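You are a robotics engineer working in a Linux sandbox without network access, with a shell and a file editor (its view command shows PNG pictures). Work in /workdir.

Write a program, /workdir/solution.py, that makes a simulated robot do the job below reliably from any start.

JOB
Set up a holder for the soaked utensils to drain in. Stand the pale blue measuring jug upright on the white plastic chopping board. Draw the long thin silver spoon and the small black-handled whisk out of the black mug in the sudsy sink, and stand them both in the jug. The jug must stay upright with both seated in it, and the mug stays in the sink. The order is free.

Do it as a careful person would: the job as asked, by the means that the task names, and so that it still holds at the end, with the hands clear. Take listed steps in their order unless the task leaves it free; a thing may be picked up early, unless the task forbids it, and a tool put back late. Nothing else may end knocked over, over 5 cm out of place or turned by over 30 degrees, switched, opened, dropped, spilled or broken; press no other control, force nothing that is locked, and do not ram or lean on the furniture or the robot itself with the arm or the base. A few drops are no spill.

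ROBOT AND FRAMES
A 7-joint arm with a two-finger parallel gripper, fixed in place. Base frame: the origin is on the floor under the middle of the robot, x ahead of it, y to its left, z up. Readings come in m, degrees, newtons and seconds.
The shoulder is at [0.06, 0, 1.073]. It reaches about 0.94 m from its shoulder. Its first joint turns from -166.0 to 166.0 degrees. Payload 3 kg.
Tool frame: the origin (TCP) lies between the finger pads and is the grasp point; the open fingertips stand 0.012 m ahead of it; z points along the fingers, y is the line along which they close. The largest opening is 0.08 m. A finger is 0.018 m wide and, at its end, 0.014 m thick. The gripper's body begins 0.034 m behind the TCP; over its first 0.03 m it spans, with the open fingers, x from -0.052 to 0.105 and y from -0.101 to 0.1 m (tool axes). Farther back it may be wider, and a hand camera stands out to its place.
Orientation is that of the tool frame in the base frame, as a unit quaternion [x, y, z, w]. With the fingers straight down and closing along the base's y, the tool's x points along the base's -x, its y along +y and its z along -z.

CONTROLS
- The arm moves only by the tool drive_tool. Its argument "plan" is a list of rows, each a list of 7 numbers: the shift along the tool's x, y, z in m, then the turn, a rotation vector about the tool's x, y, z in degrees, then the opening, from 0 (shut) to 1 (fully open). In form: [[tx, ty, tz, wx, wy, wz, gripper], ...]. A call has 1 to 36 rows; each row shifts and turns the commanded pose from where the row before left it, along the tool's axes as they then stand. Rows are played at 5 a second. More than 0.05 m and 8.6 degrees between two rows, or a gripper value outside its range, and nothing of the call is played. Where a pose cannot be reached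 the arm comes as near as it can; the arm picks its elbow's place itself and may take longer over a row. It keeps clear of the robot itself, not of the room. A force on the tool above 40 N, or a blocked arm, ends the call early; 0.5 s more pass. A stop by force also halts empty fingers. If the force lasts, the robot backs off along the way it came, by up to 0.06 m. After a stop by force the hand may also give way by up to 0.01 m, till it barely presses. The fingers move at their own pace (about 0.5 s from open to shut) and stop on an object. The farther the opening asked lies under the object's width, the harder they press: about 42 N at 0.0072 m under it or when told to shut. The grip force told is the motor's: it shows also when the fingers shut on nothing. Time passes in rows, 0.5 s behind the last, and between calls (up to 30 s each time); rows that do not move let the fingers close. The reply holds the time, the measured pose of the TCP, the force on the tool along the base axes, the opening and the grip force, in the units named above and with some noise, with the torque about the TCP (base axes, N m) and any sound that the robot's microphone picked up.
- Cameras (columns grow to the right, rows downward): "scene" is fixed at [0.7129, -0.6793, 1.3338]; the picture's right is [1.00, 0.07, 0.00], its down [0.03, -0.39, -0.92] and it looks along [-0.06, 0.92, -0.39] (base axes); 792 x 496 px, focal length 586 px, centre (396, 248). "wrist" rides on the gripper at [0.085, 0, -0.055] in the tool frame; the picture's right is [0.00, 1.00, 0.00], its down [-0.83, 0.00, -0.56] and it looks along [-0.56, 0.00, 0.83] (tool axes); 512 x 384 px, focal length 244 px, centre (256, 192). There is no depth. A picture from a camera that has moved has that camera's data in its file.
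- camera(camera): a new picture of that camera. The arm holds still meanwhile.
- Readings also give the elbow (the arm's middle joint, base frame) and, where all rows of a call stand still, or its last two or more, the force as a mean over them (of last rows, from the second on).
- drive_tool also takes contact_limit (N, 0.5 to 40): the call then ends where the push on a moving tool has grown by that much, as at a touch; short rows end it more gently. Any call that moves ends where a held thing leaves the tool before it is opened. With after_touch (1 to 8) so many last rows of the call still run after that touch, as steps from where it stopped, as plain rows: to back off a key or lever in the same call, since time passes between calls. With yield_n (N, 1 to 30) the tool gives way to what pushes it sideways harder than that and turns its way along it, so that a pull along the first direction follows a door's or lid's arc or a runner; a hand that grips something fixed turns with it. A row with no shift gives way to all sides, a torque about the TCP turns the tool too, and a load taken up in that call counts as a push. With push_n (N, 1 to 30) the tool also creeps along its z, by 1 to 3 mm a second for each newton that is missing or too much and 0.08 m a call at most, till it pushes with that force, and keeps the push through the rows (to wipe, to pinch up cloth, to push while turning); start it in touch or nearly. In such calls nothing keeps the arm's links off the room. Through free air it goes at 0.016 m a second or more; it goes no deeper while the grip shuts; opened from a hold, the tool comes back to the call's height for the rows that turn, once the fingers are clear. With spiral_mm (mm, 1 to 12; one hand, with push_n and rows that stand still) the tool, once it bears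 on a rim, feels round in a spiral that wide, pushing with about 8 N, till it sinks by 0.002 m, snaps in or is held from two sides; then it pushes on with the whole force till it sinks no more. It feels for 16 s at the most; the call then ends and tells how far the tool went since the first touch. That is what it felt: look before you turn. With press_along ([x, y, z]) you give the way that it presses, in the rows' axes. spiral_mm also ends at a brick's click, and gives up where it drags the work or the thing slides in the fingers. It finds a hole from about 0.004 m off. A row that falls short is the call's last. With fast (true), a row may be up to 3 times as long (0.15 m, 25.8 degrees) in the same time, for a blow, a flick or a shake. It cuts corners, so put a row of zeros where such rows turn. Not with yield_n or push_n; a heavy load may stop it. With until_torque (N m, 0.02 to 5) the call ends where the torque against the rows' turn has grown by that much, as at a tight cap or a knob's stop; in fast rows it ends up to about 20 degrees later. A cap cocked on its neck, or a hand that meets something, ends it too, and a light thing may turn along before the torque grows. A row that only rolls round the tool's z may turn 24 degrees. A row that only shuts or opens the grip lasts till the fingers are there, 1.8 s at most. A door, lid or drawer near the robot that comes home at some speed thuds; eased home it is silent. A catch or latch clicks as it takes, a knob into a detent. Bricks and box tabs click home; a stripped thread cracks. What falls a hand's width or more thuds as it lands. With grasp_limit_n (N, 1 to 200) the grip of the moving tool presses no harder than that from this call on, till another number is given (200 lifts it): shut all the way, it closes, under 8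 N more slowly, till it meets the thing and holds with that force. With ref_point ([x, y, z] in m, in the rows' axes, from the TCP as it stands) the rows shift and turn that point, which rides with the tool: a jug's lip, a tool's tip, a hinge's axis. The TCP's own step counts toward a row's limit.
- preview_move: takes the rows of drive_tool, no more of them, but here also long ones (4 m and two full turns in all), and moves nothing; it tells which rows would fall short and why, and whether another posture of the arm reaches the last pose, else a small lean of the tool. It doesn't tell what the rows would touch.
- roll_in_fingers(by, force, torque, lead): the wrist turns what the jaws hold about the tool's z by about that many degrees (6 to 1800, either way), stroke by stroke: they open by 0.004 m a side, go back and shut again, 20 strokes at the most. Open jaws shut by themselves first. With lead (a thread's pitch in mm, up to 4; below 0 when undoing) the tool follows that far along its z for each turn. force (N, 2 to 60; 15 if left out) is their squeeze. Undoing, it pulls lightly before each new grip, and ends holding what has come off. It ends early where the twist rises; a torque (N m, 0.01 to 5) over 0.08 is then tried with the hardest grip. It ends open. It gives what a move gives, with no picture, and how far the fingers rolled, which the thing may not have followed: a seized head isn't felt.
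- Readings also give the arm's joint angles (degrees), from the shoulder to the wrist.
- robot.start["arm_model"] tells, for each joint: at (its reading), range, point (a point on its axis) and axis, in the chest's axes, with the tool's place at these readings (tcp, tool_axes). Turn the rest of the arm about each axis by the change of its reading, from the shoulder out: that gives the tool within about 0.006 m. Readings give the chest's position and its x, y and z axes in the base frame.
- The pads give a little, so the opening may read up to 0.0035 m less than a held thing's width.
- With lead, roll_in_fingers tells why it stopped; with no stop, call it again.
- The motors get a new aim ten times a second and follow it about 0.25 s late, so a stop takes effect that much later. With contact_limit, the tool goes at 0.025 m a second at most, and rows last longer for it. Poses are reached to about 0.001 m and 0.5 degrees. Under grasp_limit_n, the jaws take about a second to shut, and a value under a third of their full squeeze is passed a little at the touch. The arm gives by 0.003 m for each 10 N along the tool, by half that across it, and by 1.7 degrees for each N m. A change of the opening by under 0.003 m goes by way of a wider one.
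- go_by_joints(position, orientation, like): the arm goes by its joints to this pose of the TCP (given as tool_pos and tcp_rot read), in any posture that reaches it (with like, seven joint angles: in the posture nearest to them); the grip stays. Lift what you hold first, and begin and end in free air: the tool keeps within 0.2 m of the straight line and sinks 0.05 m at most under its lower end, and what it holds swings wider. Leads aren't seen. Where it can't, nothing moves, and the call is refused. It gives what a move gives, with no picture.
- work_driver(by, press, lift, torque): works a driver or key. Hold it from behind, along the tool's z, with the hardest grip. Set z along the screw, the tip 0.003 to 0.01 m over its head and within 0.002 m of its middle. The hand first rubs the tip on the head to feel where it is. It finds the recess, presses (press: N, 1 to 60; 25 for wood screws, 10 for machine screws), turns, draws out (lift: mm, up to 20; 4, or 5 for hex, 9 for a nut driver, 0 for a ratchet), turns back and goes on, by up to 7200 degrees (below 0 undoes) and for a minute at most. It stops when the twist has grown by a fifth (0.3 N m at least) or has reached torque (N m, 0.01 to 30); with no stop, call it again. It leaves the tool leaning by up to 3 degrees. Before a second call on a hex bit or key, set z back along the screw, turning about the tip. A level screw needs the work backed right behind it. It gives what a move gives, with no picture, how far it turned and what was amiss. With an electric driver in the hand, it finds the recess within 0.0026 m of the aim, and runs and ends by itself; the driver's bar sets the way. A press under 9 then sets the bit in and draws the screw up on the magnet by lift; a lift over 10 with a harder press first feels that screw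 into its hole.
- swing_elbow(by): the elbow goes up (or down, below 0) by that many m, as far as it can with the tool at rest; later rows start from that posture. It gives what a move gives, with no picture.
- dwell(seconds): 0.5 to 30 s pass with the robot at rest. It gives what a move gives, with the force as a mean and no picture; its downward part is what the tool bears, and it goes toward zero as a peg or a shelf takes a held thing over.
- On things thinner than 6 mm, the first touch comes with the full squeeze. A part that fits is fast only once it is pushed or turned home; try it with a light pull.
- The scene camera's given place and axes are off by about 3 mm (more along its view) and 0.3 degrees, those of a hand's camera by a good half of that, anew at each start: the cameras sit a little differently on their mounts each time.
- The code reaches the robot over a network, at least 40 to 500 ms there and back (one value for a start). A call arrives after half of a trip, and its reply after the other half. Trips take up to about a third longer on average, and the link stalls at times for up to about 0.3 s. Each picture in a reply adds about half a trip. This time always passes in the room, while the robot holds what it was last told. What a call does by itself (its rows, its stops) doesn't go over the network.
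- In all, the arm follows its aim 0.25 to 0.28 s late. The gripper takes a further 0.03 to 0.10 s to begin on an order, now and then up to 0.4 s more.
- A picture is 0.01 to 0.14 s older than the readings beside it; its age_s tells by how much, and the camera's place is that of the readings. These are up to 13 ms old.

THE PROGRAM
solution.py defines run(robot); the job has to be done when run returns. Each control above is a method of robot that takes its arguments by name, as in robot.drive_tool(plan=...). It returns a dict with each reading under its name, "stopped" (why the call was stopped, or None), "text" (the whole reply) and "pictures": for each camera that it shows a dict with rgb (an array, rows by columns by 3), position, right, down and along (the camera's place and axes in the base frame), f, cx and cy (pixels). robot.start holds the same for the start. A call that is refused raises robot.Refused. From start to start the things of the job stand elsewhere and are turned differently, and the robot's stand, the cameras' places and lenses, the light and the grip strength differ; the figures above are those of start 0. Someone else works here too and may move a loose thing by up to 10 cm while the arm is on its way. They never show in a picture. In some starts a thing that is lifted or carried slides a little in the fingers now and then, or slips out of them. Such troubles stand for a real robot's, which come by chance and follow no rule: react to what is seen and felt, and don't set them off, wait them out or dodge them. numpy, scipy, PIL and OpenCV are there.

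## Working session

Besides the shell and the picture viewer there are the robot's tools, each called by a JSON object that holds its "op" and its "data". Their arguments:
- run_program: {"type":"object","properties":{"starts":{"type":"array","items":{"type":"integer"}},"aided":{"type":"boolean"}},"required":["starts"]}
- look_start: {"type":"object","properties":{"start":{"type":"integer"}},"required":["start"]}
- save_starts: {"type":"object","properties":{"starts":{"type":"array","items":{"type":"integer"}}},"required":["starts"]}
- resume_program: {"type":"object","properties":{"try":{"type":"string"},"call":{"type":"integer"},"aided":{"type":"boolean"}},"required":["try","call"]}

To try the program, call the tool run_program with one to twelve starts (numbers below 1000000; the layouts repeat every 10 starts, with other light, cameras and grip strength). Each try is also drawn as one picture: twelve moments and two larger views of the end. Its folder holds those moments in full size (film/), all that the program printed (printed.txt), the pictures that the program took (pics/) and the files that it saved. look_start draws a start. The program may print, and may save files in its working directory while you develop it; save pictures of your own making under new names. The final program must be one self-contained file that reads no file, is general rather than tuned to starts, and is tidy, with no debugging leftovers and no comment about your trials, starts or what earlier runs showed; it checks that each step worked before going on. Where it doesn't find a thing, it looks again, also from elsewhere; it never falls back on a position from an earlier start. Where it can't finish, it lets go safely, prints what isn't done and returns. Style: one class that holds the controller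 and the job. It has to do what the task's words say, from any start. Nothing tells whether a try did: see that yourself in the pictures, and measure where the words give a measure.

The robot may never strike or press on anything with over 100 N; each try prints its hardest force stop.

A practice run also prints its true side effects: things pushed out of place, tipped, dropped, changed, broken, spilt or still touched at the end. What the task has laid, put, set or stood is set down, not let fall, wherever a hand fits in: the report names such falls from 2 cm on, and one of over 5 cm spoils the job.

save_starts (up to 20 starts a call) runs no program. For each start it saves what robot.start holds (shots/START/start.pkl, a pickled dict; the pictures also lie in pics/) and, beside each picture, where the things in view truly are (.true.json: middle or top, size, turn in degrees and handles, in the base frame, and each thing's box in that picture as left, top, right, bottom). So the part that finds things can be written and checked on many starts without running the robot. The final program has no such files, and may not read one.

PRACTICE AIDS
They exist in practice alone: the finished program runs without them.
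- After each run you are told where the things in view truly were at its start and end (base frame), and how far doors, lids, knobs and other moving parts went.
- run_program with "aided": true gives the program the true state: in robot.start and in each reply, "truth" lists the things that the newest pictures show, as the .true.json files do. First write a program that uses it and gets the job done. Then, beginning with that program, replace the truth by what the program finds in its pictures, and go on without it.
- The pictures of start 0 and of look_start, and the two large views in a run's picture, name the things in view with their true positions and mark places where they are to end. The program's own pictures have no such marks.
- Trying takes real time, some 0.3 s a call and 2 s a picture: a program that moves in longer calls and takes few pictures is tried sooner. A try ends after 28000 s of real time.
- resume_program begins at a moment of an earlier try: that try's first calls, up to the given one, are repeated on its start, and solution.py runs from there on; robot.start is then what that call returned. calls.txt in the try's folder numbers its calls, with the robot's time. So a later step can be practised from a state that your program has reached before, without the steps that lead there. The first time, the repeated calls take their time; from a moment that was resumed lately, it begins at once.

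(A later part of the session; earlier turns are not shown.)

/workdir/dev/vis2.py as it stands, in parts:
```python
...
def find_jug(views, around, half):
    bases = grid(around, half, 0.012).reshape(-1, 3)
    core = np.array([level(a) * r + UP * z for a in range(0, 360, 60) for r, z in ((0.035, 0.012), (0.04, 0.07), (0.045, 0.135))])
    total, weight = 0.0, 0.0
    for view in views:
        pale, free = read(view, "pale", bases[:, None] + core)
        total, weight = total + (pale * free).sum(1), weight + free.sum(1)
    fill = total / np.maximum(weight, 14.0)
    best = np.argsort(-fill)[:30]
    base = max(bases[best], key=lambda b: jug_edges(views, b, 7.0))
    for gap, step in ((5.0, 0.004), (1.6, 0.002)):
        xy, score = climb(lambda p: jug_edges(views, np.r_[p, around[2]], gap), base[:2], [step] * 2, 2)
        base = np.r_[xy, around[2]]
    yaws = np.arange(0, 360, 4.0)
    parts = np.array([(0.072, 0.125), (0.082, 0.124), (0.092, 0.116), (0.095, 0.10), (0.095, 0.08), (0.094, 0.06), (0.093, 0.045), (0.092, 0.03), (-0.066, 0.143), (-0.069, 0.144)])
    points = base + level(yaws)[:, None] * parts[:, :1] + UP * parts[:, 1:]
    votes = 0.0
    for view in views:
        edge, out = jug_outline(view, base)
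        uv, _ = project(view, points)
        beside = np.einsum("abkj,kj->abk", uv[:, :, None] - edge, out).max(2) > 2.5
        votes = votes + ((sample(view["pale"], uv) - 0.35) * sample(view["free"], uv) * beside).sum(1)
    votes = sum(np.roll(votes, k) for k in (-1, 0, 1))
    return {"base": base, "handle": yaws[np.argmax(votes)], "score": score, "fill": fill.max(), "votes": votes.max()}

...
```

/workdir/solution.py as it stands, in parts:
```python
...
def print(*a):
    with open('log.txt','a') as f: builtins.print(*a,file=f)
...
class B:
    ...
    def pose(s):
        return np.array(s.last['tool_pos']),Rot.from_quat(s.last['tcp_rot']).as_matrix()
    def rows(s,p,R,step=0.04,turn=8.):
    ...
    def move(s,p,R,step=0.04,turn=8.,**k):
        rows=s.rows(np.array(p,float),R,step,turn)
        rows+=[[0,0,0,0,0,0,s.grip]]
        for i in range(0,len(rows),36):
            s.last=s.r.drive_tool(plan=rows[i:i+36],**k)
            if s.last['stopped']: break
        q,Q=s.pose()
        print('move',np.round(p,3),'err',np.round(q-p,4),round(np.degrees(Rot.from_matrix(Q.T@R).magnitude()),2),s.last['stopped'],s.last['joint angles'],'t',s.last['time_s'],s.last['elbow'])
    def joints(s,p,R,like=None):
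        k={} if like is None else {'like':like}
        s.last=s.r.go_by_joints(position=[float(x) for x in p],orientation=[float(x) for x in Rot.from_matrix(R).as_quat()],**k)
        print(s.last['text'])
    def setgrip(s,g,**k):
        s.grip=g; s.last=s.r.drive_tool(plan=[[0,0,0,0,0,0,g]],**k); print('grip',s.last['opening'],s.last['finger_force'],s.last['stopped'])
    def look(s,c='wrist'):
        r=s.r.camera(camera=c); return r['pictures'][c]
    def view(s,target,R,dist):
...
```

```bash
cd /workdir/dev; cat > main.py <<'E'
"""Stand the measuring jug on the chopping board and move the whisk and the spoon from the mug into it.

Things are found by fitting their known shapes to several pictures of the hand camera. Grasps and
placements are chosen among many hand poses by clearance and reach. Every step is checked by eye or
by touch, and what has gone wrong is looked for afresh and done again.
"""
import cv2
import numpy as np
from scipy.spatial.transform import Rotation

UP = np.array([0.0, 0.0, 1.0])

# The robot (m).
SHOULDER = np.array([0.06, 0.0, 1.073])
HAND_LENGTH, WRIST_OFFSET = 0.207, 0.088
WRIST_NEAR, WRIST_FAR = 0.33, 0.706
CAMERA_IN_TOOL = np.array([0.085, 0.0, -0.055])
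FULL_OPENING = 0.08

# The kitchen and the things (m).
COUNTER_Z = 0.900
TRANSIT_Z = 1.25
BOARD_LENGTH, BOARD_WIDTH, BOARD_THICK = 0.28, 0.19, 0.011
BOARD_Z = COUNTER_Z + BOARD_THICK
JUG_FOOT_R, JUG_RIM_R, JUG_HEIGHT, JUG_FLOOR = 0.050, 0.060, 0.145, 0.004
JUG_HANDLE = np.array([(0.072, 0.125), (0.082, 0.124), (0.092, 0.116), (0.095, 0.10), (0.095, 0.08),
                       (0.094, 0.06), (0.093, 0.045), (0.092, 0.03)])
JUG_SPOUT = np.array([(-0.066, 0.143), (-0.069, 0.144)])
MUG_RIM_R, MUG_RIM_Z, MUG_DEPTH = 0.045, 0.850, 0.100
MUG_FREE_R = 0.098
UTENSILS = {
    "whisk": {"length": 0.205, "radius": 0.008, "head": 0.012, "hold": 0.026, "open": 0.036, "sure": 0.6},
    "spoon": {"length": 0.252, "radius": 0.003, "head": 0.014, "hold": 0.030, "open": 0.030, "sure": 0.3},
}


def unit(v):
    v = np.asarray(v, float)
    return v / np.linalg.norm(v, axis=-1, keepdims=True)


def level(degrees):
    """Horizontal unit vectors with these headings."""
    a = np.radians(degrees)
    return np.stack([np.cos(a), np.sin(a), np.zeros_like(a)], -1)


def heading_of(v):
    return float(np.degrees(np.arctan2(v[1], v[0])))


def wrap(degrees):
    return (degrees + 180.0) % 360.0 - 180.0


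def turn(axis, degrees):
    return Rotation.from_rotvec(unit(axis) * np.radians(degrees)).as_matrix()


def grid(centre, half, step):
    """Points of a level square grid."""
    ticks = np.arange(-half, half + step / 2, step)
    x, y = (a.ravel() for a in np.meshgrid(ticks, ticks))
    return np.asarray(centre, float) + np.stack([x, y, 0 * x], -1)


def hand_axes(heading, lean, axis=UP):
    """Tool axes whose fingers point down `axis`, leaning by `lean` toward `heading`, camera behind them."""
    ahead = unit(level(heading) - axis * (level(heading) @ axis))
    c, s = np.cos(np.radians(lean)), np.sin(np.radians(lean))
    x, z = -axis * s - ahead * c, -axis * c + ahead * s
    return np.stack([x, np.cross(z, x), z], 1)


def project(view, points):
    """Pixels and depths of points in a view."""
    d = (np.asarray(points, float) - view["position"]) @ view["axes"]
    depth = np.maximum(d[..., 2:], 1e-3)
    return d[..., :2] / depth * view["f"] + view["centre"], depth[..., 0]


def sample(image, uv):
    """Bilinear samples of a one-channel image, zero outside it."""
    flat = np.clip(uv, -9, 9999).astype(np.float32).reshape(-1, 2)
    padded = np.zeros((-(-len(flat) // 256) * 256, 2), np.float32)
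    padded[:len(flat)] = flat
    values = cv2.remap(image, padded.reshape(-1, 256, 2), None, cv2.INTER_LINEAR)
    return values.reshape(-1)[:len(flat)].reshape(uv.shape[:-1])


def read(view, channel, points):
    """A channel's values at points, and how far each point is in plain view."""
    uv, _ = project(view, points)
    return sample(view[channel], uv), sample(view["free"], uv)


def climb(score, start, steps, halvings):
    """Pattern search for the maximum of a score that takes many rows of parameters at once."""
    moves = np.stack(np.meshgrid(*[(0.0, -s, s) for s in steps], indexing="ij"), -1).reshape(-1, len(steps))
    best = np.array(start, float)
    for _ in range(halvings + 1):
        for _ in range(12):
            scores = score(best + moves)
            k = int(np.argmax(scores))
            best = best + moves[k]
            if k == 0:
                break
        moves = moves / 2
    return best, float(scores[k])


class Setback(Exception):
    """A step did not work; the job looks again and goes on from what it sees."""


class DrainHolderJob:
    def __init__(self, robot):
        self.robot = robot
        self.state = robot.start
        self.opening = FULL_OPENING
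        self.jug = self.board = self.mug = None
        self.in_jug = {}

    # ------------------------------------------------------------------ pictures

    @staticmethod
    def make_view(picture, hand=None):
        """A picture's camera, its light and colour maps, and which pixels the fingers leave free."""
        rgb = cv2.GaussianBlur(picture["rgb"].astype(np.float32), (0, 0), 0.6)
        red, green, blue = np.moveaxis(np.log(rgb + 12.0), 2, 0)
        view = {"position": np.array(picture["position"]), "f": picture["f"],
                "axes": np.stack([picture["right"], picture["down"], picture["along"]], 1),
                "centre": np.array([picture["cx"] - 0.5, picture["cy"] - 0.5])}
        free = np.ones(red.shape, np.float32)
        if hand is not None:
            pos, axes, opening = hand
            profile = ((-0.001, 0.013), (0.016, 0.013), (-0.001, -0.010), (0.008, -0.040), (0.030, -0.024), (0.030, -0.040))
            finger = np.array([(x, opening / 2 + y, z) for x in (-0.012, 0.012) for y, z in profile])
            for side in (1, -1):
                uv, _ = project(view, pos + (finger * (1, side, 1)) @ axes.T)
                cv2.fillConvexPoly(free, cv2.convexHull(uv.astype(np.int32)), 0.0)
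        seen = free > 0
        light, cool, teal = (red + green + blue) / 3, blue - red, green - red
        light -= np.percentile(light[seen], 75)
        cool -= np.median(cool[seen])
        teal -= np.median(teal[seen])
        gx, gy = (cv2.Sobel(light, cv2.CV_32F, *d) / 8 for d in ((1, 0), (0, 1)))
        xx, yy, xy = (cv2.GaussianBlur(g, (0, 0), 2.5) for g in (gx * gx, gy * gy, gx * gy))
        view.update(
            free=cv2.erode(free, np.ones((5, 5), np.uint8), borderValue=0), light=light, cool=cool,
            white=cool + 0.35 * light, grain=((xx - yy) / (xx + yy + 1e-4), 2 * xy / (xx + yy + 1e-4)),
            pale=np.clip((cool - 0.12) / 0.22, 0, 1) * np.clip((0.95 - cool) / 0.15, 0, 1) * np.clip((0.55 - teal) / 0.1, 0, 1))
        return view

    @staticmethod
    def hide(view, points, width=None):
        """The view with the hull of these points, or a line of this width through them, left out."""
        free = view["free"].copy()
        uv, depth = project(view, points)
        uv = np.rint(np.clip(uv, -9999, 9999)).astype(np.int32)
        if width is None:
            cv2.fillConvexPoly(free, cv2.convexHull(uv), 0.0)
        else:
            cv2.polylines(free, [uv], False, 0.0, int(min(width * view["f"] / depth.mean(), 200)) + 1)
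        return dict(view, free=free)

    def look(self, camera="wrist"):
        picture = self.robot.camera(camera=camera)["pictures"][camera]
        return self.make_view(picture, (*self.pose, self.state["opening"]) if camera == "wrist" else None)

    # ------------------------------------------------------------------ finding the jug

    @staticmethod
    def jug_body(base, grow=0.0):
        ring = level(np.arange(0, 360, 7.5))
        return base + np.vstack([ring * (JUG_FOOT_R + grow) + UP * 0.002, ring * (JUG_RIM_R + grow) + UP * JUG_HEIGHT])

    def jug_outline(self, view, base):
        """Pixels evenly spread round the silhouette of the jug's body, and their outward normals."""
        uv, _ = project(view, self.jug_body(base))
        hull = cv2.convexHull(uv.astype(np.float32))[:, 0].astype(float)
        hull = np.vstack([hull, hull[:1]])
        run = np.r_[0, np.cumsum(np.linalg.norm(np.diff(hull, axis=0), axis=1))]
        at = np.linspace(0, run[-1], 72, endpoint=False)
        edge = np.stack([np.interp(at, run, hull[:, 0]), np.interp(at, run, hull[:, 1])], 1)
        tangent = unit(np.roll(edge, -1, 0) - np.roll(edge, 1, 0) + 1e-9)
        return edge, np.stack([tangent[:, 1], -tangent[:, 0]], 1)

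    def jug_score(self, views, base, gap):
        """How much of an upright jug's outline is bluer inside than outside."""
        total = weight = 0.0
        for view in views:
            edge, out = self.jug_outline(view, base)
            inner, outer = edge - out * gap, edge + out * gap
            free = sample(view["free"], inner) * sample(view["free"], outer)
            total += np.sum(np.clip((sample(view["cool"], inner) - sample(view["cool"], outer)) / 0.3, 0, 1) * free)
            weight += free.sum()
        return total / max(weight, 50.0)

    def find_jug(self, views, bases):
        """The upright jug near one of these places: its base, its handle's heading and the fit's score."""
        core = np.array([level(a) * r + UP * z for a in range(0, 360, 60)
                         for r, z in ((0.035, 0.012), (0.04, 0.07), (0.045, 0.135))])
        total = weight = 0.0
        for view in views:
            pale, free = read(view, "pale", bases[:, None] + core)
            total, weight = total + (pale * free).sum(1), weight + free.sum(1)
        fill = total / np.maximum(weight, 14.0)
        base = max(bases[np.argsort(-fill)[:30]], key=lambda b: self.jug_score(views, b, 7.0))
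        for gap, step in ((5.0, 0.004), (1.6, 0.002)):
            xy, score = climb(lambda rows: [self.jug_score(views, np.r_[p, base[2]], gap) for p in rows],
                              base[:2], [step] * 2, 2)
            base = np.r_[xy, base[2]]
        headings = np.arange(0, 360, 4.0)
        parts = np.vstack([JUG_HANDLE, JUG_SPOUT])
        points = base + level(headings)[:, None] * parts[:, :1] + UP * parts[:, 1:]
        votes = 0.0
        for view in views:
            edge, out = self.jug_outline(view, base)
            uv, _ = project(view, points)
            beside = np.einsum("abkj,kj->abk", uv[:, :, None] - edge, out).max(2) > 2.5
            votes = votes + ((sample(view["pale"], uv) - 0.35) * sample(view["free"], uv) * beside).sum(1)
        votes = sum(np.roll(votes, k) for k in (-1, 0, 1))
        return {"base": base, "handle": headings[np.argmax(votes)], "score": score if fill.max() > 0.4 else 0.0}

    # ------------------------------------------------------------------ finding the board

    @staticmethod
    def board_score(views, poses, gap):
        """For rows of (x, y, heading): how well all four edges of the board show, whiter inside."""
        along, across = level(poses[:, 2])[:, None, None], level(poses[:, 2] + 90.0)[:, None, None]
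        t = np.linspace(-0.8, 0.8, 10)
        one = np.ones_like(t)
        local = np.array([(one, t), (-one, t), (t, one), (t, -one)]).transpose(0, 2, 1)
        normal = np.trunc(local)
        centre = np.c_[poses[:, :2], np.full(len(poses), BOARD_Z)][:, None, None]
        edge = centre + along * local[..., :1] * BOARD_LENGTH / 2 + across * local[..., 1:] * BOARD_WIDTH / 2
        out = (along * normal[..., :1] + across * normal[..., 1:]) * gap
        total = weight = 0.0
        for view in views:
            (inner, a), (outer, b) = read(view, "white", edge - out), read(view, "white", edge + out)
            total = total + (np.tanh(np.maximum(inner - outer, 0) / 0.15) * a * b).sum(2)
            weight = weight + (a * b).sum(2)
        return np.exp(np.log(total / np.maximum(weight, 4.0) + 0.02).mean(1))

    def find_board(self, views, centres):
        """The board near one of these places: the middle of its top, its heading and the fit's score."""
        face = level(np.arange(0, 360, 30.0)) * 0.082
        total = weight = 0.0
        for view in views:
            white, free = read(view, "white", centres[:, None] + face)
            light, _ = read(view, "light", centres[:, None] + face)
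            total, weight = total + ((white > -0.02) * (light > -0.3) * free).sum(1), weight + free.sum(1)
        centres = centres[np.argsort(-total / np.maximum(weight, 6.0))[:1000], :2]
        poses = [np.c_[centres, np.full(len(centres), heading)] for heading in np.arange(0, 180, 7.5)]
        scores = np.concatenate([self.board_score(views, rows, 0.013) for rows in poses])
        poses, fits = np.vstack(poses), []
        for _ in range(3):
            pose = poses[np.argmax(scores)]
            scores[np.linalg.norm(poses[:, :2] - pose[:2], axis=1) < 0.06] = 0.0
            for gap in (0.008, 0.005):
                pose, score = climb(lambda rows: self.board_score(views, rows, gap), pose, [0.004, 0.004, 2.0], 1)
            fits.append({"top": np.r_[pose[:2], BOARD_Z], "heading": pose[2], "score": score})
        return max(fits, key=lambda fit: fit["score"])

    # ------------------------------------------------------------------ finding the mug

    @staticmethod
    def mug_score(views, centres, gap):
        """How well a thin dark ring with bright suds in it shows round these centres."""
        ring = level(np.arange(0, 360, 15.0))
        total = weight = 0.0
        for view in views:
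            (inner, a), (rim, _), (outer, b) = (read(view, "light", centres[:, None] + ring * (MUG_RIM_R + d))
                                                for d in (-gap, 0.0, gap))
            dark = np.clip((inner - rim) / 0.9, 0, 1) + np.clip((outer - rim) / 0.9, 0, 1)
            total, weight = total + (dark * (inner > -0.8) * a * b).sum(1) / 2, weight + (a * b).sum(1)
        return total / np.maximum(weight, 20.0)

    def find_mug(self, views, centres):
        """The mug near one of these places: the middle of its rim and the fit's score."""
        fits = []
        for view in views:
            suds, free = read(view, "light", centres[:, None] + level(np.arange(0, 360, 60.0)) * 0.02)
            suds = np.median(suds, 1)
            uv, _ = project(view, centres[:, None] + level(np.arange(0, 360, 30.0)) * MUG_RIM_R)
            rim = np.percentile(sample(cv2.erode(view["light"], np.ones((5, 5), np.uint8)), uv), 70, axis=1)
            rough = np.where((free.min(1) > 0.5) & (suds > -0.7), suds - rim, -9.0)
            near = (centres[np.argsort(-rough)[:150], None] + grid(np.zeros(3), 0.0045, 0.003)).reshape(-1, 3)
            start = near[np.argmax(self.mug_score([view], near, 0.009))]
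            sight = start + np.outer(np.arange(-0.016, 0.017, 0.004), unit(view["position"] - start))
            start = sight[np.argmax(self.mug_score(views, sight, 0.009))]
            rim, score = climb(lambda rows: self.mug_score(views, rows, 0.007), start, [0.002] * 3, 2)
            fits.append({"rim": rim, "radius": MUG_RIM_R - 0.002, "floor": 0.036, "depth": MUG_DEPTH, "score": score})
        return max(fits, key=lambda fit: fit["score"])

    # ------------------------------------------------------------------ finding the utensils

    @staticmethod
    def rod_evidence(views, name, feet, axes, spots, slack=0.0):
        """Per view, line and spot along it: how much it looks like this utensil's handle, and if it is seen."""
        shape = UTENSILS[name]
        points = feet[:, None] + axes[:, None] * spots[:, None]
        radius = shape["radius"] * np.clip(spots / (0.8 * shape["length"]), 0.75, 1.0)[:, None]
        fits, frees = [], []
        for view in views:
            uv, depth = project(view, points)
            run = unit(uv[:, -1] - uv[:, 0] + 1e-9)
            normal = np.stack([run[:, 1], -run[:, 0]], 1)[:, None]
            scale = (view["f"] / depth)[..., None]
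            inner, outer = normal * scale * radius * 0.55, normal * (scale * (radius + slack) + 2.0)
            left, right, a, b = (sample(view["light"], uv + d) for d in (outer, -outer, inner, -inner))
            if name == "whisk":
                core = np.maximum(a, b)
                sides = np.tanh(np.maximum(left - core, 0) / 0.7) + np.tanh(np.maximum(right - core, 0) / 0.7)
                fit = (sides + 1) / 3 * np.clip((-0.6 - core) / 0.4, 0, 1)
            else:
                core = (a + b + sample(view["light"], uv)) / 3
                contrast = np.maximum(np.minimum(left, right) - core, 0.5 * (core - np.maximum(left, right)))
                cool = sample(view["cool"], uv) - np.maximum(sample(view["cool"], uv + outer), sample(view["cool"], uv - outer))
                nx, ny = normal[..., 0], normal[..., 1]
                aligned = sample(view["grain"][0], uv) * (nx * nx - ny * ny) + sample(view["grain"][1], uv) * 2 * nx * ny
                fit = np.tanh(np.maximum(contrast, 0) / 0.35 + np.clip(cool, 0, 0.15) * 3) * np.clip(aligned / 0.7, 0, 1)
            free = sample(view["free"], uv + outer) * sample(view["free"], uv - outer)
            fits.append(fit * free)
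            frees.append(free)
        return np.array(fits), np.array(frees)

    def rod_score(self, views, name, feet, axes, spots, slack=0.0):
        """How well all views agree that the handle runs along each of these lines."""
        fit, free = self.rod_evidence(views, name, feet, axes, spots, slack)
        return np.exp(np.log((fit + 0.1 * (1 - free)).mean(2) + 0.03).mean(0))

    def find_standing(self, views, name, vessel):
        """The utensil that stands in this vessel, as its foot, axis and tip, or None."""
        shape, rim, depth = UTENSILS[name], vessel["rim"], vessel["depth"]
        length = shape["length"]
        if name == "spoon":
            views = [self.hide(v, rim + level(np.arange(0, 361, 10.0)) * (vessel["radius"] + 0.002), 0.012) for v in views]
        feet = grid(rim - UP * depth, vessel["floor"], 0.004)
        feet = feet[np.linalg.norm((feet - rim)[:, :2], axis=1) < vessel["floor"] + 0.001]
        rests = rim + level(np.arange(0, 360, 4.0)) * (vessel["radius"] - shape["radius"])
        axes = unit(rests[None] - feet[:, None]).reshape(-1, 3)
        feet = np.repeat(feet, len(rests), 0)
        rough = self.rod_score(views, name, feet, axes, np.linspace(length - 0.06, length - 0.02, 3), 0.002)
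        keep = np.argsort(-rough)[:1500]
        feet, axes = feet[keep], axes[keep]
        spots = np.linspace(0.122, length - 0.012, 24)
        scores = self.rod_score(views, name, feet, axes, spots, 0.001)
        low_z, high_z = rim[2] - depth + 0.11, rim[2] - depth + 0.85 * length

        def lines(rows):
            low, high = np.c_[rows[:, :2], np.full(len(rows), low_z)], np.c_[rows[:, 2:], np.full(len(rows), high_z)]
            axis = unit(high - low)
            return low - axis * 0.11 / axis[:, 2:], axis

        fits = []
        for _ in range(3):
            k = np.argmax(scores)
            start = np.concatenate([(feet[k] + axes[k] / axes[k, 2] * (z - feet[k, 2]))[:2] for z in (low_z, high_z)])
            fits.append(climb(lambda rows: self.rod_score(views, name, *lines(rows), spots), start, [0.002] * 4, 2))
            scores[np.linalg.norm(feet - feet[k] + (axes - axes[k]) * length, axis=1) < 0.015] = 0.0
        best, score = max(fits, key=lambda fit: fit[1])
        foot, axis = lines(best[None])
        ends = np.arange(length - 0.03, length + 0.02, 0.001)
        fit, free = self.rod_evidence(views, name, foot, axis, ends)
        profile = fit[:, 0].sum(0) / np.maximum(free[:, 0].sum(0), 1.0)
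        end = ends[np.argmax(np.cumsum(profile - 0.5 * profile[:15].mean()))]
        tip = foot[0] + axis[0] * (0.5 * (end + length))
        return {"foot": tip - axis[0] * length, "axis": axis[0], "tip": tip, "score": score, "end": end}

    # ------------------------------------------------------------------ reach and clearance

    @staticmethod
    def wrist_distance(pos, axes):
        """How far from the shoulder the wrist has to be for this pose of the tool."""
        to_shoulder = SHOULDER - pos + HAND_LENGTH * axes[:, 2]
        along = to_shoulder @ axes[:, 2]
        return float(np.hypot(along, np.linalg.norm(to_shoulder - along * axes[:, 2]) - WRIST_OFFSET))

    def in_reach(self, positions, axes):
        return all(WRIST_NEAR <= self.wrist_distance(p, axes) <= WRIST_FAR for p in positions)

    @staticmethod
    def bearing(point):
        return heading_of(point - SHOULDER)

    @staticmethod
    def clearance(obstacles, positions, axes, opening, fingers=True):
        """The least distance between obstacle points and the hand, a set of boxes, at these positions."""
        w = opening / 2
        boxes = np.array([
            ((-0.021, 0.0, -0.050), (0.021, 0.101, -0.034)), ((-0.034, 0.0, -0.110), (0.034, 0.104, -0.050)),
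            ((0.030, 0.0, -0.090), (0.112, 0.018, -0.040)), ((-0.054, 0.0, -0.085), (-0.030, 0.047, -0.040)),
            ((-0.055, 0.0, -0.260), (0.055, 0.060, -0.110)),
            ((-0.009, w, -0.012), (0.009, w + 0.014, 0.012)), ((-0.011, w + 0.006, -0.034), (0.011, w + 0.027, -0.016)),
        ])[:None if fingers else -2]
        local = ((obstacles[None] - np.array(positions)[:, None]) @ axes).reshape(-1, 1, 3)
        local[..., 1] = np.abs(local[..., 1])
        beyond = np.maximum(boxes[:, 0] - local, local - boxes[:, 1])
        return float((np.linalg.norm(np.maximum(beyond, 0), axis=2) + np.minimum(beyond.max(2), 0)).min())

    @staticmethod
    def rod_points(utensil):
        return np.linspace(utensil["foot"], utensil["tip"], 36)

    def jug_points(self, jug):
        handle = jug["base"] + level(jug["handle"]) * JUG_HANDLE[:, :1] + UP * JUG_HANDLE[:, 1:]
        spout = jug["base"] + level(jug["handle"]) * JUG_SPOUT[:, :1] + UP * JUG_SPOUT[:, 1:]
        return np.vstack([self.jug_body(jug["base"])[48:], handle + UP * 0.005, spout])

    # ------------------------------------------------------------------ moving

    @property
    def pose(self):
        return np.array(self.state["tool_pos"]), Rotation.from_quat(self.state["tcp_rot"]).as_matrix()

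    def follow(self, poses, **options):
        """Drive through these poses; returns why the arm stopped early, or None."""
        pos, axes = self.pose
        rows = []
        for next_pos, next_axes in poses:
            spin = Rotation.from_matrix(axes.T @ next_axes).as_rotvec(degrees=True)
            rows.append([float(x) for x in (*(axes.T @ (next_pos - pos)), *spin, self.opening / FULL_OPENING)])
            pos, axes = next_pos, next_axes
        for first in range(0, len(rows), 36):
            self.state = self.robot.drive_tool(plan=rows[first:first + 36], **options)
            if self.state["stopped"]:
                return self.state["stopped"]
        return None

    def path(self, waypoints, step):
        """Short steps from the present pose through the waypoints, bent round the robot's column."""
        poses, (pos, axes) = [], self.pose
        for goal, goal_axes in waypoints:
            a, b = self.bearing(pos), self.bearing(goal)
            near, far = turn(UP, -a) @ (pos - SHOULDER), turn(UP, -b) @ (goal - SHOULDER)
            spin = Rotation.from_matrix((turn(UP, -a) @ axes).T @ turn(UP, -b) @ goal_axes).as_rotvec()
            distance = np.hypot(np.linalg.norm(far - near), np.radians(b - a) * max(near[0], far[0]))
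            count = int(np.ceil(max(distance / step, (np.degrees(np.linalg.norm(spin)) + abs(b - a)) / 7.5, 1)))
            for t in np.linspace(0, 1, count + 1)[1:]:
                swing = turn(UP, a + t * (b - a))
                poses.append((SHOULDER + swing @ (near + t * (far - near)),
                              swing @ turn(UP, -a) @ axes @ Rotation.from_rotvec(t * spin).as_matrix()))
            pos, axes = goal, goal_axes
        return poses

    def move(self, *waypoints, step=0.04):
        """Move through free air."""
        stopped = self.follow(self.path(waypoints, step))
        if stopped:
            raise Setback(f"the arm was stopped ({stopped})")

    def settle(self, pos, axes):
        """Take out what is left of the last move's error."""
        for _ in range(2):
            if np.linalg.norm(self.pose[0] - pos) > 0.0015:
                self.move((pos, axes), step=0.01)
        if np.linalg.norm(self.pose[0] - pos) > 0.008:
            raise Setback("the hand did not get to its place")

    def feel(self, pos, axes, limit, step):
        """Move slowly to a pose; returns whether something was touched on the way."""
        return self.follow(self.path([(pos, axes)], step), contact_limit=limit) is not None

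    def within_reach(self, pos, axes):
        """This position, drawn in toward the robot as far as the arm's length asks."""
        for _ in range(80):
            if self.wrist_distance(pos, axes) <= WRIST_FAR:
                break
            pos = pos - level(self.bearing(pos)) * 0.005
        return pos

    def travel(self, pos, axes, height=TRANSIT_Z):
        """Go up, across above everything, and down to a pose, with the elbow high."""
        start, start_axes = self.pose
        waypoints = []
        if np.linalg.norm((pos - start)[:2]) > 0.25:
            if start[2] < height - 0.01:
                waypoints.append((self.within_reach(np.r_[start[:2], height], start_axes), start_axes))
            if pos[2] < height - 0.01:
                waypoints.append((self.within_reach(np.r_[pos[:2], height], axes), axes))
        self.move(*waypoints, (pos, axes))
        if abs(self.state["joint angles"][2]) > 25:
            self.state = self.robot.swing_elbow(by=0.3)

    def set_fingers(self, opening, **options):
        self.opening = opening
        self.state = self.robot.drive_tool(plan=[[0.0] * 6 + [opening / FULL_OPENING]], **options)

    def weigh(self):
        self.state = self.robot.dwell(seconds=1.5)
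        return -self.state["ft_force"][2]

    def look_from(self, target, heading, back, height, lean):
        """A picture from a camera place `back` before the target along `heading` and `height` above it."""
        axes = hand_axes(heading, lean)
        self.travel(self.within_reach(target - level(heading) * back + UP * height - axes @ CAMERA_IN_TOOL, axes), axes)
        return self.look()

    # ------------------------------------------------------------------ looking round

    def survey(self):
        """Find the jug, the board and the mug from high over the counter."""
        pos, axes = self.pose
        self.move((self.within_reach(np.r_[pos[:2], max(pos[2], 1.33)], axes), axes))
        for headings, back in (((-35, 20, 75), 0.66), ((100, 50, 0, -60), 0.56)):
            views = [self.look_from(np.r_[SHOULDER[:2], COUNTER_Z] + level(h), h, back, 0.52, -8) for h in headings]
            places = grid(SHOULDER * (1, 1, 0), 1.0, 0.012)
            distance = np.linalg.norm(places[:, :2] - SHOULDER[:2], axis=1)
            places = places[(distance > 0.22) & (distance < 1.0) & (places[:, 0] > -0.35)]
            jug = self.find_jug(views, places + UP * COUNTER_Z)
            board = self.find_board(views, places + UP * BOARD_Z)
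            mug = self.find_mug(views, places + UP * MUG_RIM_Z)
            self.jug = jug if jug["score"] > 0.4 else self.jug
            self.board = board if board["score"] > 0.65 else self.board
            self.mug = mug if mug["score"] > 0.27 else self.mug
            if self.jug and self.board and self.mug:
                return
        raise Setback("the jug, the board or the mug is not to be seen")

    def on_board(self, base, margin):
        offset = turn(UP, -self.board["heading"]) @ (base - self.board["top"])
        return abs(offset[0]) < BOARD_LENGTH / 2 - margin and abs(offset[1]) < BOARD_WIDTH / 2 - margin

    def look_at_board(self):
        top = self.board["top"]
        view = self.look_from(top, self.bearing(top), 0.09, 0.40, -10)
        board = self.find_board([self.hide(view, self.jug_body(self.jug["base"], 0.005))], grid(top, 0.15, 0.012))
        if board["score"] < 0.6:
            self.board = None
            raise Setback("the board is not where it was")
        self.board = board

    def look_at_jug(self, high=False):
        """Fit the jug to close pictures from two sides; returns the views."""
        for _ in range(3):
            base = self.jug["base"]
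            views = [self.look_from(base, self.bearing(base) + side, 0.19, 0.36 if high else 0.32, 14)
                     for side in ((32, 0, -32) if high else (30, -30))]
            height = BOARD_Z if self.on_board(base, 0.0) else COUNTER_Z
            jug = self.find_jug(views, grid(np.r_[base[:2], height], 0.15, 0.012))
            last = self.find_jug(views[-1:], grid(jug["base"], 0.15, 0.012))
            if last["score"] < 0.35:
                break
            moved = np.linalg.norm(last["base"] - jug["base"]) > 0.008 or np.linalg.norm(jug["base"] - base) > 0.05
            self.jug = last if moved else jug
            if not moved:
                return views
        self.jug = None
        raise Setback("the jug is not standing where it was")

    def look_at_mug(self):
        """Fit the mug to close pictures from three sides and from above; returns the views."""
        for _ in range(3):
            rim = self.mug["rim"]
            heading = self.bearing(rim)
            views = [self.look_from(rim, heading, 0.2, 0.33, 8)]
            mug = self.find_mug(views, grid(rim, 0.14, 0.01))
            rim = np.r_[mug["rim"][:2], rim[2]]
            if mug["score"] < 0.4:
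                break
            views += [self.look_from(rim, heading + side, 0.15, 0.205, 28) for side in (42, 0, -42)]
            self.mug = self.find_mug(views, grid(rim, 0.03, 0.01))
            if self.mug["score"] > 0.55:
                return views
        self.mug = None
        raise Setback("the mug is not where it was")

    def jug_as_vessel(self):
        return {"rim": self.jug["base"] + UP * JUG_HEIGHT, "radius": JUG_RIM_R - 0.002,
                "floor": JUG_FOOT_R - 0.006, "depth": JUG_HEIGHT - JUG_FLOOR}

    # ------------------------------------------------------------------ the jug

    def plan_jug_grasp(self):
        """A pinch on the rim, away from handle and spout, with the hand as upright as reach allows."""
        base, obstacles, options = self.jug["base"], self.jug_points(self.jug), []
        taper = np.degrees(np.arctan((JUG_RIM_R - JUG_FOOT_R) / JUG_HEIGHT))
        for swing in range(-60, 61, 10):
            heading = self.bearing(base) + swing
            for side in (90, -90):
                from_handle = abs(wrap(heading + side - self.jug["handle"]))
                if not 40 <= from_handle <= 130:
                    continue
                wall = turn(level(heading + side + 90), taper) @ UP
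                pos = base + level(heading + side) * (JUG_RIM_R - 0.001) + UP * JUG_HEIGHT - wall * 0.013
                for lean in range(0, 41, 5):
                    axes = hand_axes(heading, lean, wall)
                    if self.in_reach([pos, pos + UP * 0.06], axes):
                        room = self.clearance(obstacles, [pos], axes, 0.04, fingers=False)
                        cost = lean + 0.15 * abs(swing) + 0.1 * abs(from_handle - 80) + 3000 * max(0.012 - room, 0)
                        options.append((cost, pos, axes))
                        break
        if not options:
            raise Setback("the jug is out of reach")
        return min(options, key=lambda option: option[0])[1:]

    def move_jug(self):
        """Pinch the jug's rim, carry it low over the counter and stand it on the middle of the board."""
        self.look_at_jug()
        base = self.jug["base"]
        pos, axes = self.plan_jug_grasp()
        self.opening = 0.04
        self.travel(pos + UP * 0.06, axes)
        self.settle(pos + UP * 0.06, axes)
        self.look()
        empty = self.weigh()
        if self.feel(pos, axes, 4.0, 0.005):
            self.move((pos + UP * 0.07, axes))
            raise Setback("the fingers met something at the jug's rim")
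        self.set_fingers(0.0)
        pos, axes = self.pose
        self.look()
        lift = UP * (BOARD_Z + 0.02 - base[2])
        self.move((pos + lift, axes), step=0.01)
        self.weigh()
        self.look()
        goal = self.board["top"]
        swing = turn(UP, self.bearing(goal) - self.bearing(base))
        down, down_axes = goal + swing @ (pos - base), swing @ axes
        self.follow_straight(down + UP * 0.02, down_axes)
        self.look()
        self.look("scene")
        self.settle(down + UP * 0.02, down_axes)
        self.weigh()
        self.feel(down - UP * 0.003, down_axes, 2.5, 0.002)
        self.set_fingers(0.03)
        self.move((self.pose[0] + UP * 0.05, down_axes), step=0.015)
        self.opening = FULL_OPENING
        self.move((self.pose[0] + UP * 0.08, down_axes))
        self.jug = dict(self.jug, base=goal, handle=self.jug["handle"] + self.bearing(goal) - self.bearing(base))

    def follow_straight(self, pos, axes, step=0.025):
        start, start_axes = self.pose
        spin = Rotation.from_matrix(start_axes.T @ axes).as_rotvec()
        count = int(np.ceil(1.5 * max(np.linalg.norm(pos - start) / step, np.degrees(np.linalg.norm(spin)) / 7.5, 1)))
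        t = np.linspace(0, 1, count + 1)[1:]
        stopped = self.follow([(start + s * (pos - start), start_axes @ Rotation.from_rotvec(s * spin).as_matrix())
                               for s in t * t * (3 - 2 * t)])
        if stopped:
            raise Setback(f"the arm was stopped ({stopped})")

    # ------------------------------------------------------------------ the utensils

    def plan_draw(self, name, utensil, others):
        """A grasp square to the handle that keeps the hand off the other utensil and what is round the mug."""
        shape, rim = UTENSILS[name], self.mug["rim"]
        ground = np.r_[rim[:2], COUNTER_Z + 0.008]
        around = np.vstack([ground + level(np.arange(0, 360, 6.0)) * r for r in np.arange(MUG_FREE_R, 0.23, 0.016)])
        obstacles = np.vstack([around, rim + level(np.arange(0, 360, 15.0)) * MUG_RIM_R])
        pos = utensil["tip"] - utensil["axis"] * shape["hold"]
        options = []
        for swing in range(-75, 76, 5):
            for lean in range(30, 81, 5):
                axes = hand_axes(self.bearing(pos) + swing, lean, utensil["axis"])
                back = -axes[:, 2]
                way = [pos + back * 0.05 + UP * 0.04, pos + back * 0.05, pos + back * 0.025, pos, pos + UP * 0.04]
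                if not self.in_reach([pos, pos + UP * 0.12], axes):
                    continue
                room = min(self.clearance(obstacles, [pos], axes, shape["open"]), 0.02)
                for other in others:
                    room = min(room, self.clearance(self.rod_points(other), way, axes, shape["open"]) - 0.009)
                spare = min(WRIST_FAR - self.wrist_distance(pos, axes), 0.02)
                options.append((room + 0.15 * spare - 5e-5 * lean - 2e-5 * abs(swing), room, lean, axes))
        if not options:
            raise Setback(f"the {name} is out of reach")
        _, room, lean, axes = max(options, key=lambda option: option[0])
        return pos, axes, lean, room

    def plan_seat(self, name, lean):
        """Where to stand the held utensil in the jug: leaning on the rim, clear of the one already there."""
        shape, vessel = UTENSILS[name], self.jug_as_vessel()
        rim, jug_points = vessel["rim"], self.jug_points(self.jug)
        others = [self.rod_points(other) for other in self.in_jug.values()]
        reach = shape["length"] - shape["hold"]
        options = []
        for way in range(0, 360, 15):
            heading = self.bearing(rim) + way
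            for side in (-0.024, -0.012, 0.0, 0.012, 0.024) if others else (0.0,):
                foot = rim - UP * vessel["depth"] - level(heading) * 0.016 + level(heading + 90) * side
                ahead = np.sqrt((vessel["radius"] - shape["radius"] - 0.008) ** 2 - side ** 2)
                axis = unit(rim + level(heading) * ahead + level(heading + 90) * side - foot)
                pos = foot + axis * reach
                shaft = np.vstack([np.linspace(foot, pos, 20) + UP * z for z in np.arange(0, 0.2, 0.015)])
                apart = min([np.linalg.norm(shaft[:, None] - other, axis=2).min() - 0.02 for other in others] + [0.02])
                for swing in (-40, -20, 0, 20, 40):
                    if abs(wrap(way + swing)) > 70:
                        continue
                    axes = hand_axes(heading + swing, lean, axis)
                    if not self.in_reach([pos, pos + UP * 0.18], axes):
                        continue
                    room = self.clearance(jug_points, [pos], axes, shape["open"])
                    for other in others:
                        room = min(room, self.clearance(other, [pos], axes, shape["open"]) - 0.009)
                    score = min(room, 0.015) + min(apart, 0.012) - 5e-5 * abs(swing) - 3e-5 * abs(wrap(way + swing)) - 0.1 * abs(side)
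                    options.append((score, pos, axes, axis, room, apart))
        if not options:
            raise Setback("the jug is out of reach")
        return max(options, key=lambda option: option[0])[1:]

    def draw(self, name):
        """Draw a utensil out of the mug; returns the angle between it and the fingers."""
        views = self.look_at_mug()
        standing = {other: self.find_standing(views, other, self.mug) for other in UTENSILS if other not in self.in_jug}
        standing = {other: found for other, found in standing.items() if found["score"] > UTENSILS[other]["sure"]}
        if name not in standing:
            raise Setback(f"the {name} is not in the mug")
        utensil = standing.pop(name)
        pos, axes, lean, room = self.plan_draw(name, utensil, list(standing.values()))
        ready = pos - axes[:, 2] * 0.05
        self.opening = UTENSILS[name]["open"]
        self.move((np.r_[ready[:2], max(ready[2], 1.06)], axes), (ready, axes), step=0.025)
        self.settle(ready, axes)
        self.look()
        self.weigh()
        if self.feel(pos, axes, 3.0, 0.005):
            self.move((ready, axes), (ready + UP * 0.1, axes), step=0.02)
            raise Setback(f"the hand met something on its way to the {name}")
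        self.settle(pos, axes)
        self.look()
        self.set_fingers(0.0)
        self.look()
        self.feel(pos + UP * 0.115, axes, 8.0, 0.005)
        self.weigh()
        self.look()
        self.move((self.within_reach(pos + UP * 0.21, axes), axes), step=0.02)
        self.look("scene")
        return lean

    def seat(self, name, lean):
        """Lower the held utensil into the jug till its foot stands, and let go."""
        shape = UTENSILS[name]
        pos, axes, axis, room, apart = self.plan_seat(name, lean)
        above = pos + UP * (JUG_HEIGHT + 0.035)
        self.travel(above, axes, above[2])
        self.settle(above, axes)
        self.look()
        self.look("scene")
        self.weigh()
        if not self.feel(pos + UP * 0.015, axes, 2.0, 0.005):
            self.feel(pos - UP * 0.002, axes, 1.5, 0.0015)
        self.look("scene")
        self.set_fingers(shape["open"])
        self.move((self.pose[0] + unit(axis - axes[:, 2]) * 0.06, axes), step=0.012)
        self.opening = FULL_OPENING
        self.move((np.r_[self.pose[0][:2], TRANSIT_Z], axes))

    def inspect(self):
        views = self.look_at_jug(high=True)
        found = {name: self.find_standing(views, name, self.jug_as_vessel()) for name in UTENSILS}
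        self.in_jug = {name: f for name, f in found.items() if f["score"] > UTENSILS[name]["sure"]}

    def run(self):
        self.survey()
        self.look_at_board()
        self.move_jug()
        self.inspect()
        for name in UTENSILS:
            self.seat(name, self.draw(name))
            self.inspect()


def run(robot):
    DrainHolderJob(robot).run()
E
cat > trace.py <<'E'


# ---- development tracing
import functools as _ft, time as _tm
def _fmt(x):
    if isinstance(x, dict):
        if 'light' in x: return 'view'
        return '{' + ' '.join(f'{k}={_fmt(v)}' for k, v in x.items()) + '}'
    if isinstance(x, np.ndarray):
        if x.shape == (3, 3): return 'z' + str(np.round(x[:, 2], 2).tolist()) + 'y' + str(np.round(x[:, 1], 2).tolist())
        return str(np.round(x, 4).tolist()) if x.size < 8 else f'arr{x.shape}'
    if isinstance(x, (list, tuple)): return '(' + ' '.join(_fmt(v) for v in x[:6]) + ')'
    if isinstance(x, (float, np.floating)): return f'{x:.4g}'
    return str(x)
def _log(*a):
    with open('log.txt', 'a') as f: print(*a, file=f)
def _wrap(name):
    f = getattr(DrainHolderJob, name)
    @_ft.wraps(f)
    def g(self, *a, **k):
        t = _tm.process_time()
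        try: r = f(self, *a, **k)
        except Exception as e:
            _log(' ', name, 'RAISED', repr(e)); raise
        _log(' ', name, *[x for x in a if isinstance(x, str)], '->', _fmt(r), f'[{_tm.process_time()-t:.1f}s]')
        return r
    setattr(DrainHolderJob, name, g)
for _n in list(vars(DrainHolderJob)):
    if _n.startswith(('find_', 'plan_', 'check_', 'measure_')) or _n in ('weigh', 'feel', 'draw', 'seat', 'move_jug', 'inspect'): _wrap(_n)
class _Spy:
    def __init__(s, r): s.r = r; s.start = r.start; s.Refused = r.Refused; s.n = 0
    def __getattr__(s, n):
        def f(**k):
            s.n += 1
            r = getattr(s.r, n)(**k)
            if n == 'camera': _log(s.n, 'camera', k['camera'])
            elif 'tool_pos' in r:
                _log(s.n, n, len(k.get('plan', [])), {a: b for a, b in k.items() if a != 'plan'} or '', 't', r['time_s'], r['tool_pos'], 'F', r['ft_force'], 'T', r['wrist_torque'], 'o', r['opening'], r['finger_force'], 'q', [round(x) for x in r['joint angles']], r['stopped'] or '', [l for l in r['text'].split('\n') if 'sound' in l or 'heard' in l or 'short' in l] or '')
            else: _log(s.n, n, r['text'])
            return r
        return f
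def run(robot):
    DrainHolderJob(_Spy(robot)).run()
E
cat > build.sh <<'E'
#!/bin/sh
cd /workdir; cat dev/main.py dev/trace.py > solution.py; python3 -c "import ast;ast.parse(open('solution.py').read())"
E
chmod +x build.sh; ./build.sh
```

```text
(no output)
```

{"op": "run_program", "data": {"starts": [0]}}

```text
start 0: the program ran to its end; ended at 191 s after 118 calls; force stops 0; side effects: none; picture: runs/007_start0/film.png
truly, at the start (base frame, m): measuring jug middle [0.519, 0.529, 0.972], turned 37.0 degrees; plastic board middle [0.5, 0.235, 0.905], turned 103.0 degrees; long spoon middle [0.907, -0.096, 0.87], turned -158.0 degrees; small whisk middle [0.863, -0.128, 0.845], turned 84.0 degrees
truly, at the end (base frame, m): measuring jug middle [0.504, 0.236, 0.983], turned 14.0 degrees; plastic board middle [0.5, 0.235, 0.905], turned 103.0 degrees; long spoon middle [0.515, 0.247, 1.021], turned -166.0 degrees; small whisk middle [0.517, 0.237, 1.01], turned -162.0 degrees
truly, parts that move: top kitchen drawer slides from 0 (shut) to 475 (open) mm: 0 at the start, 0 to 0 on the way, 0 at the end; hot tap turns from 0 (shut) to 80 (open) degrees: 0 at the start, 0 to 0 on the way, 0 at the end; tap spout turns from -50 (shut) to 50 (open) degrees: 50 at the start, 50 to 50 on the way, 50 at the end; cold tap turns from 0 (shut) to 80 (open) degrees: 0 at the start, 0 to 0 on the way, 0 at the end
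```

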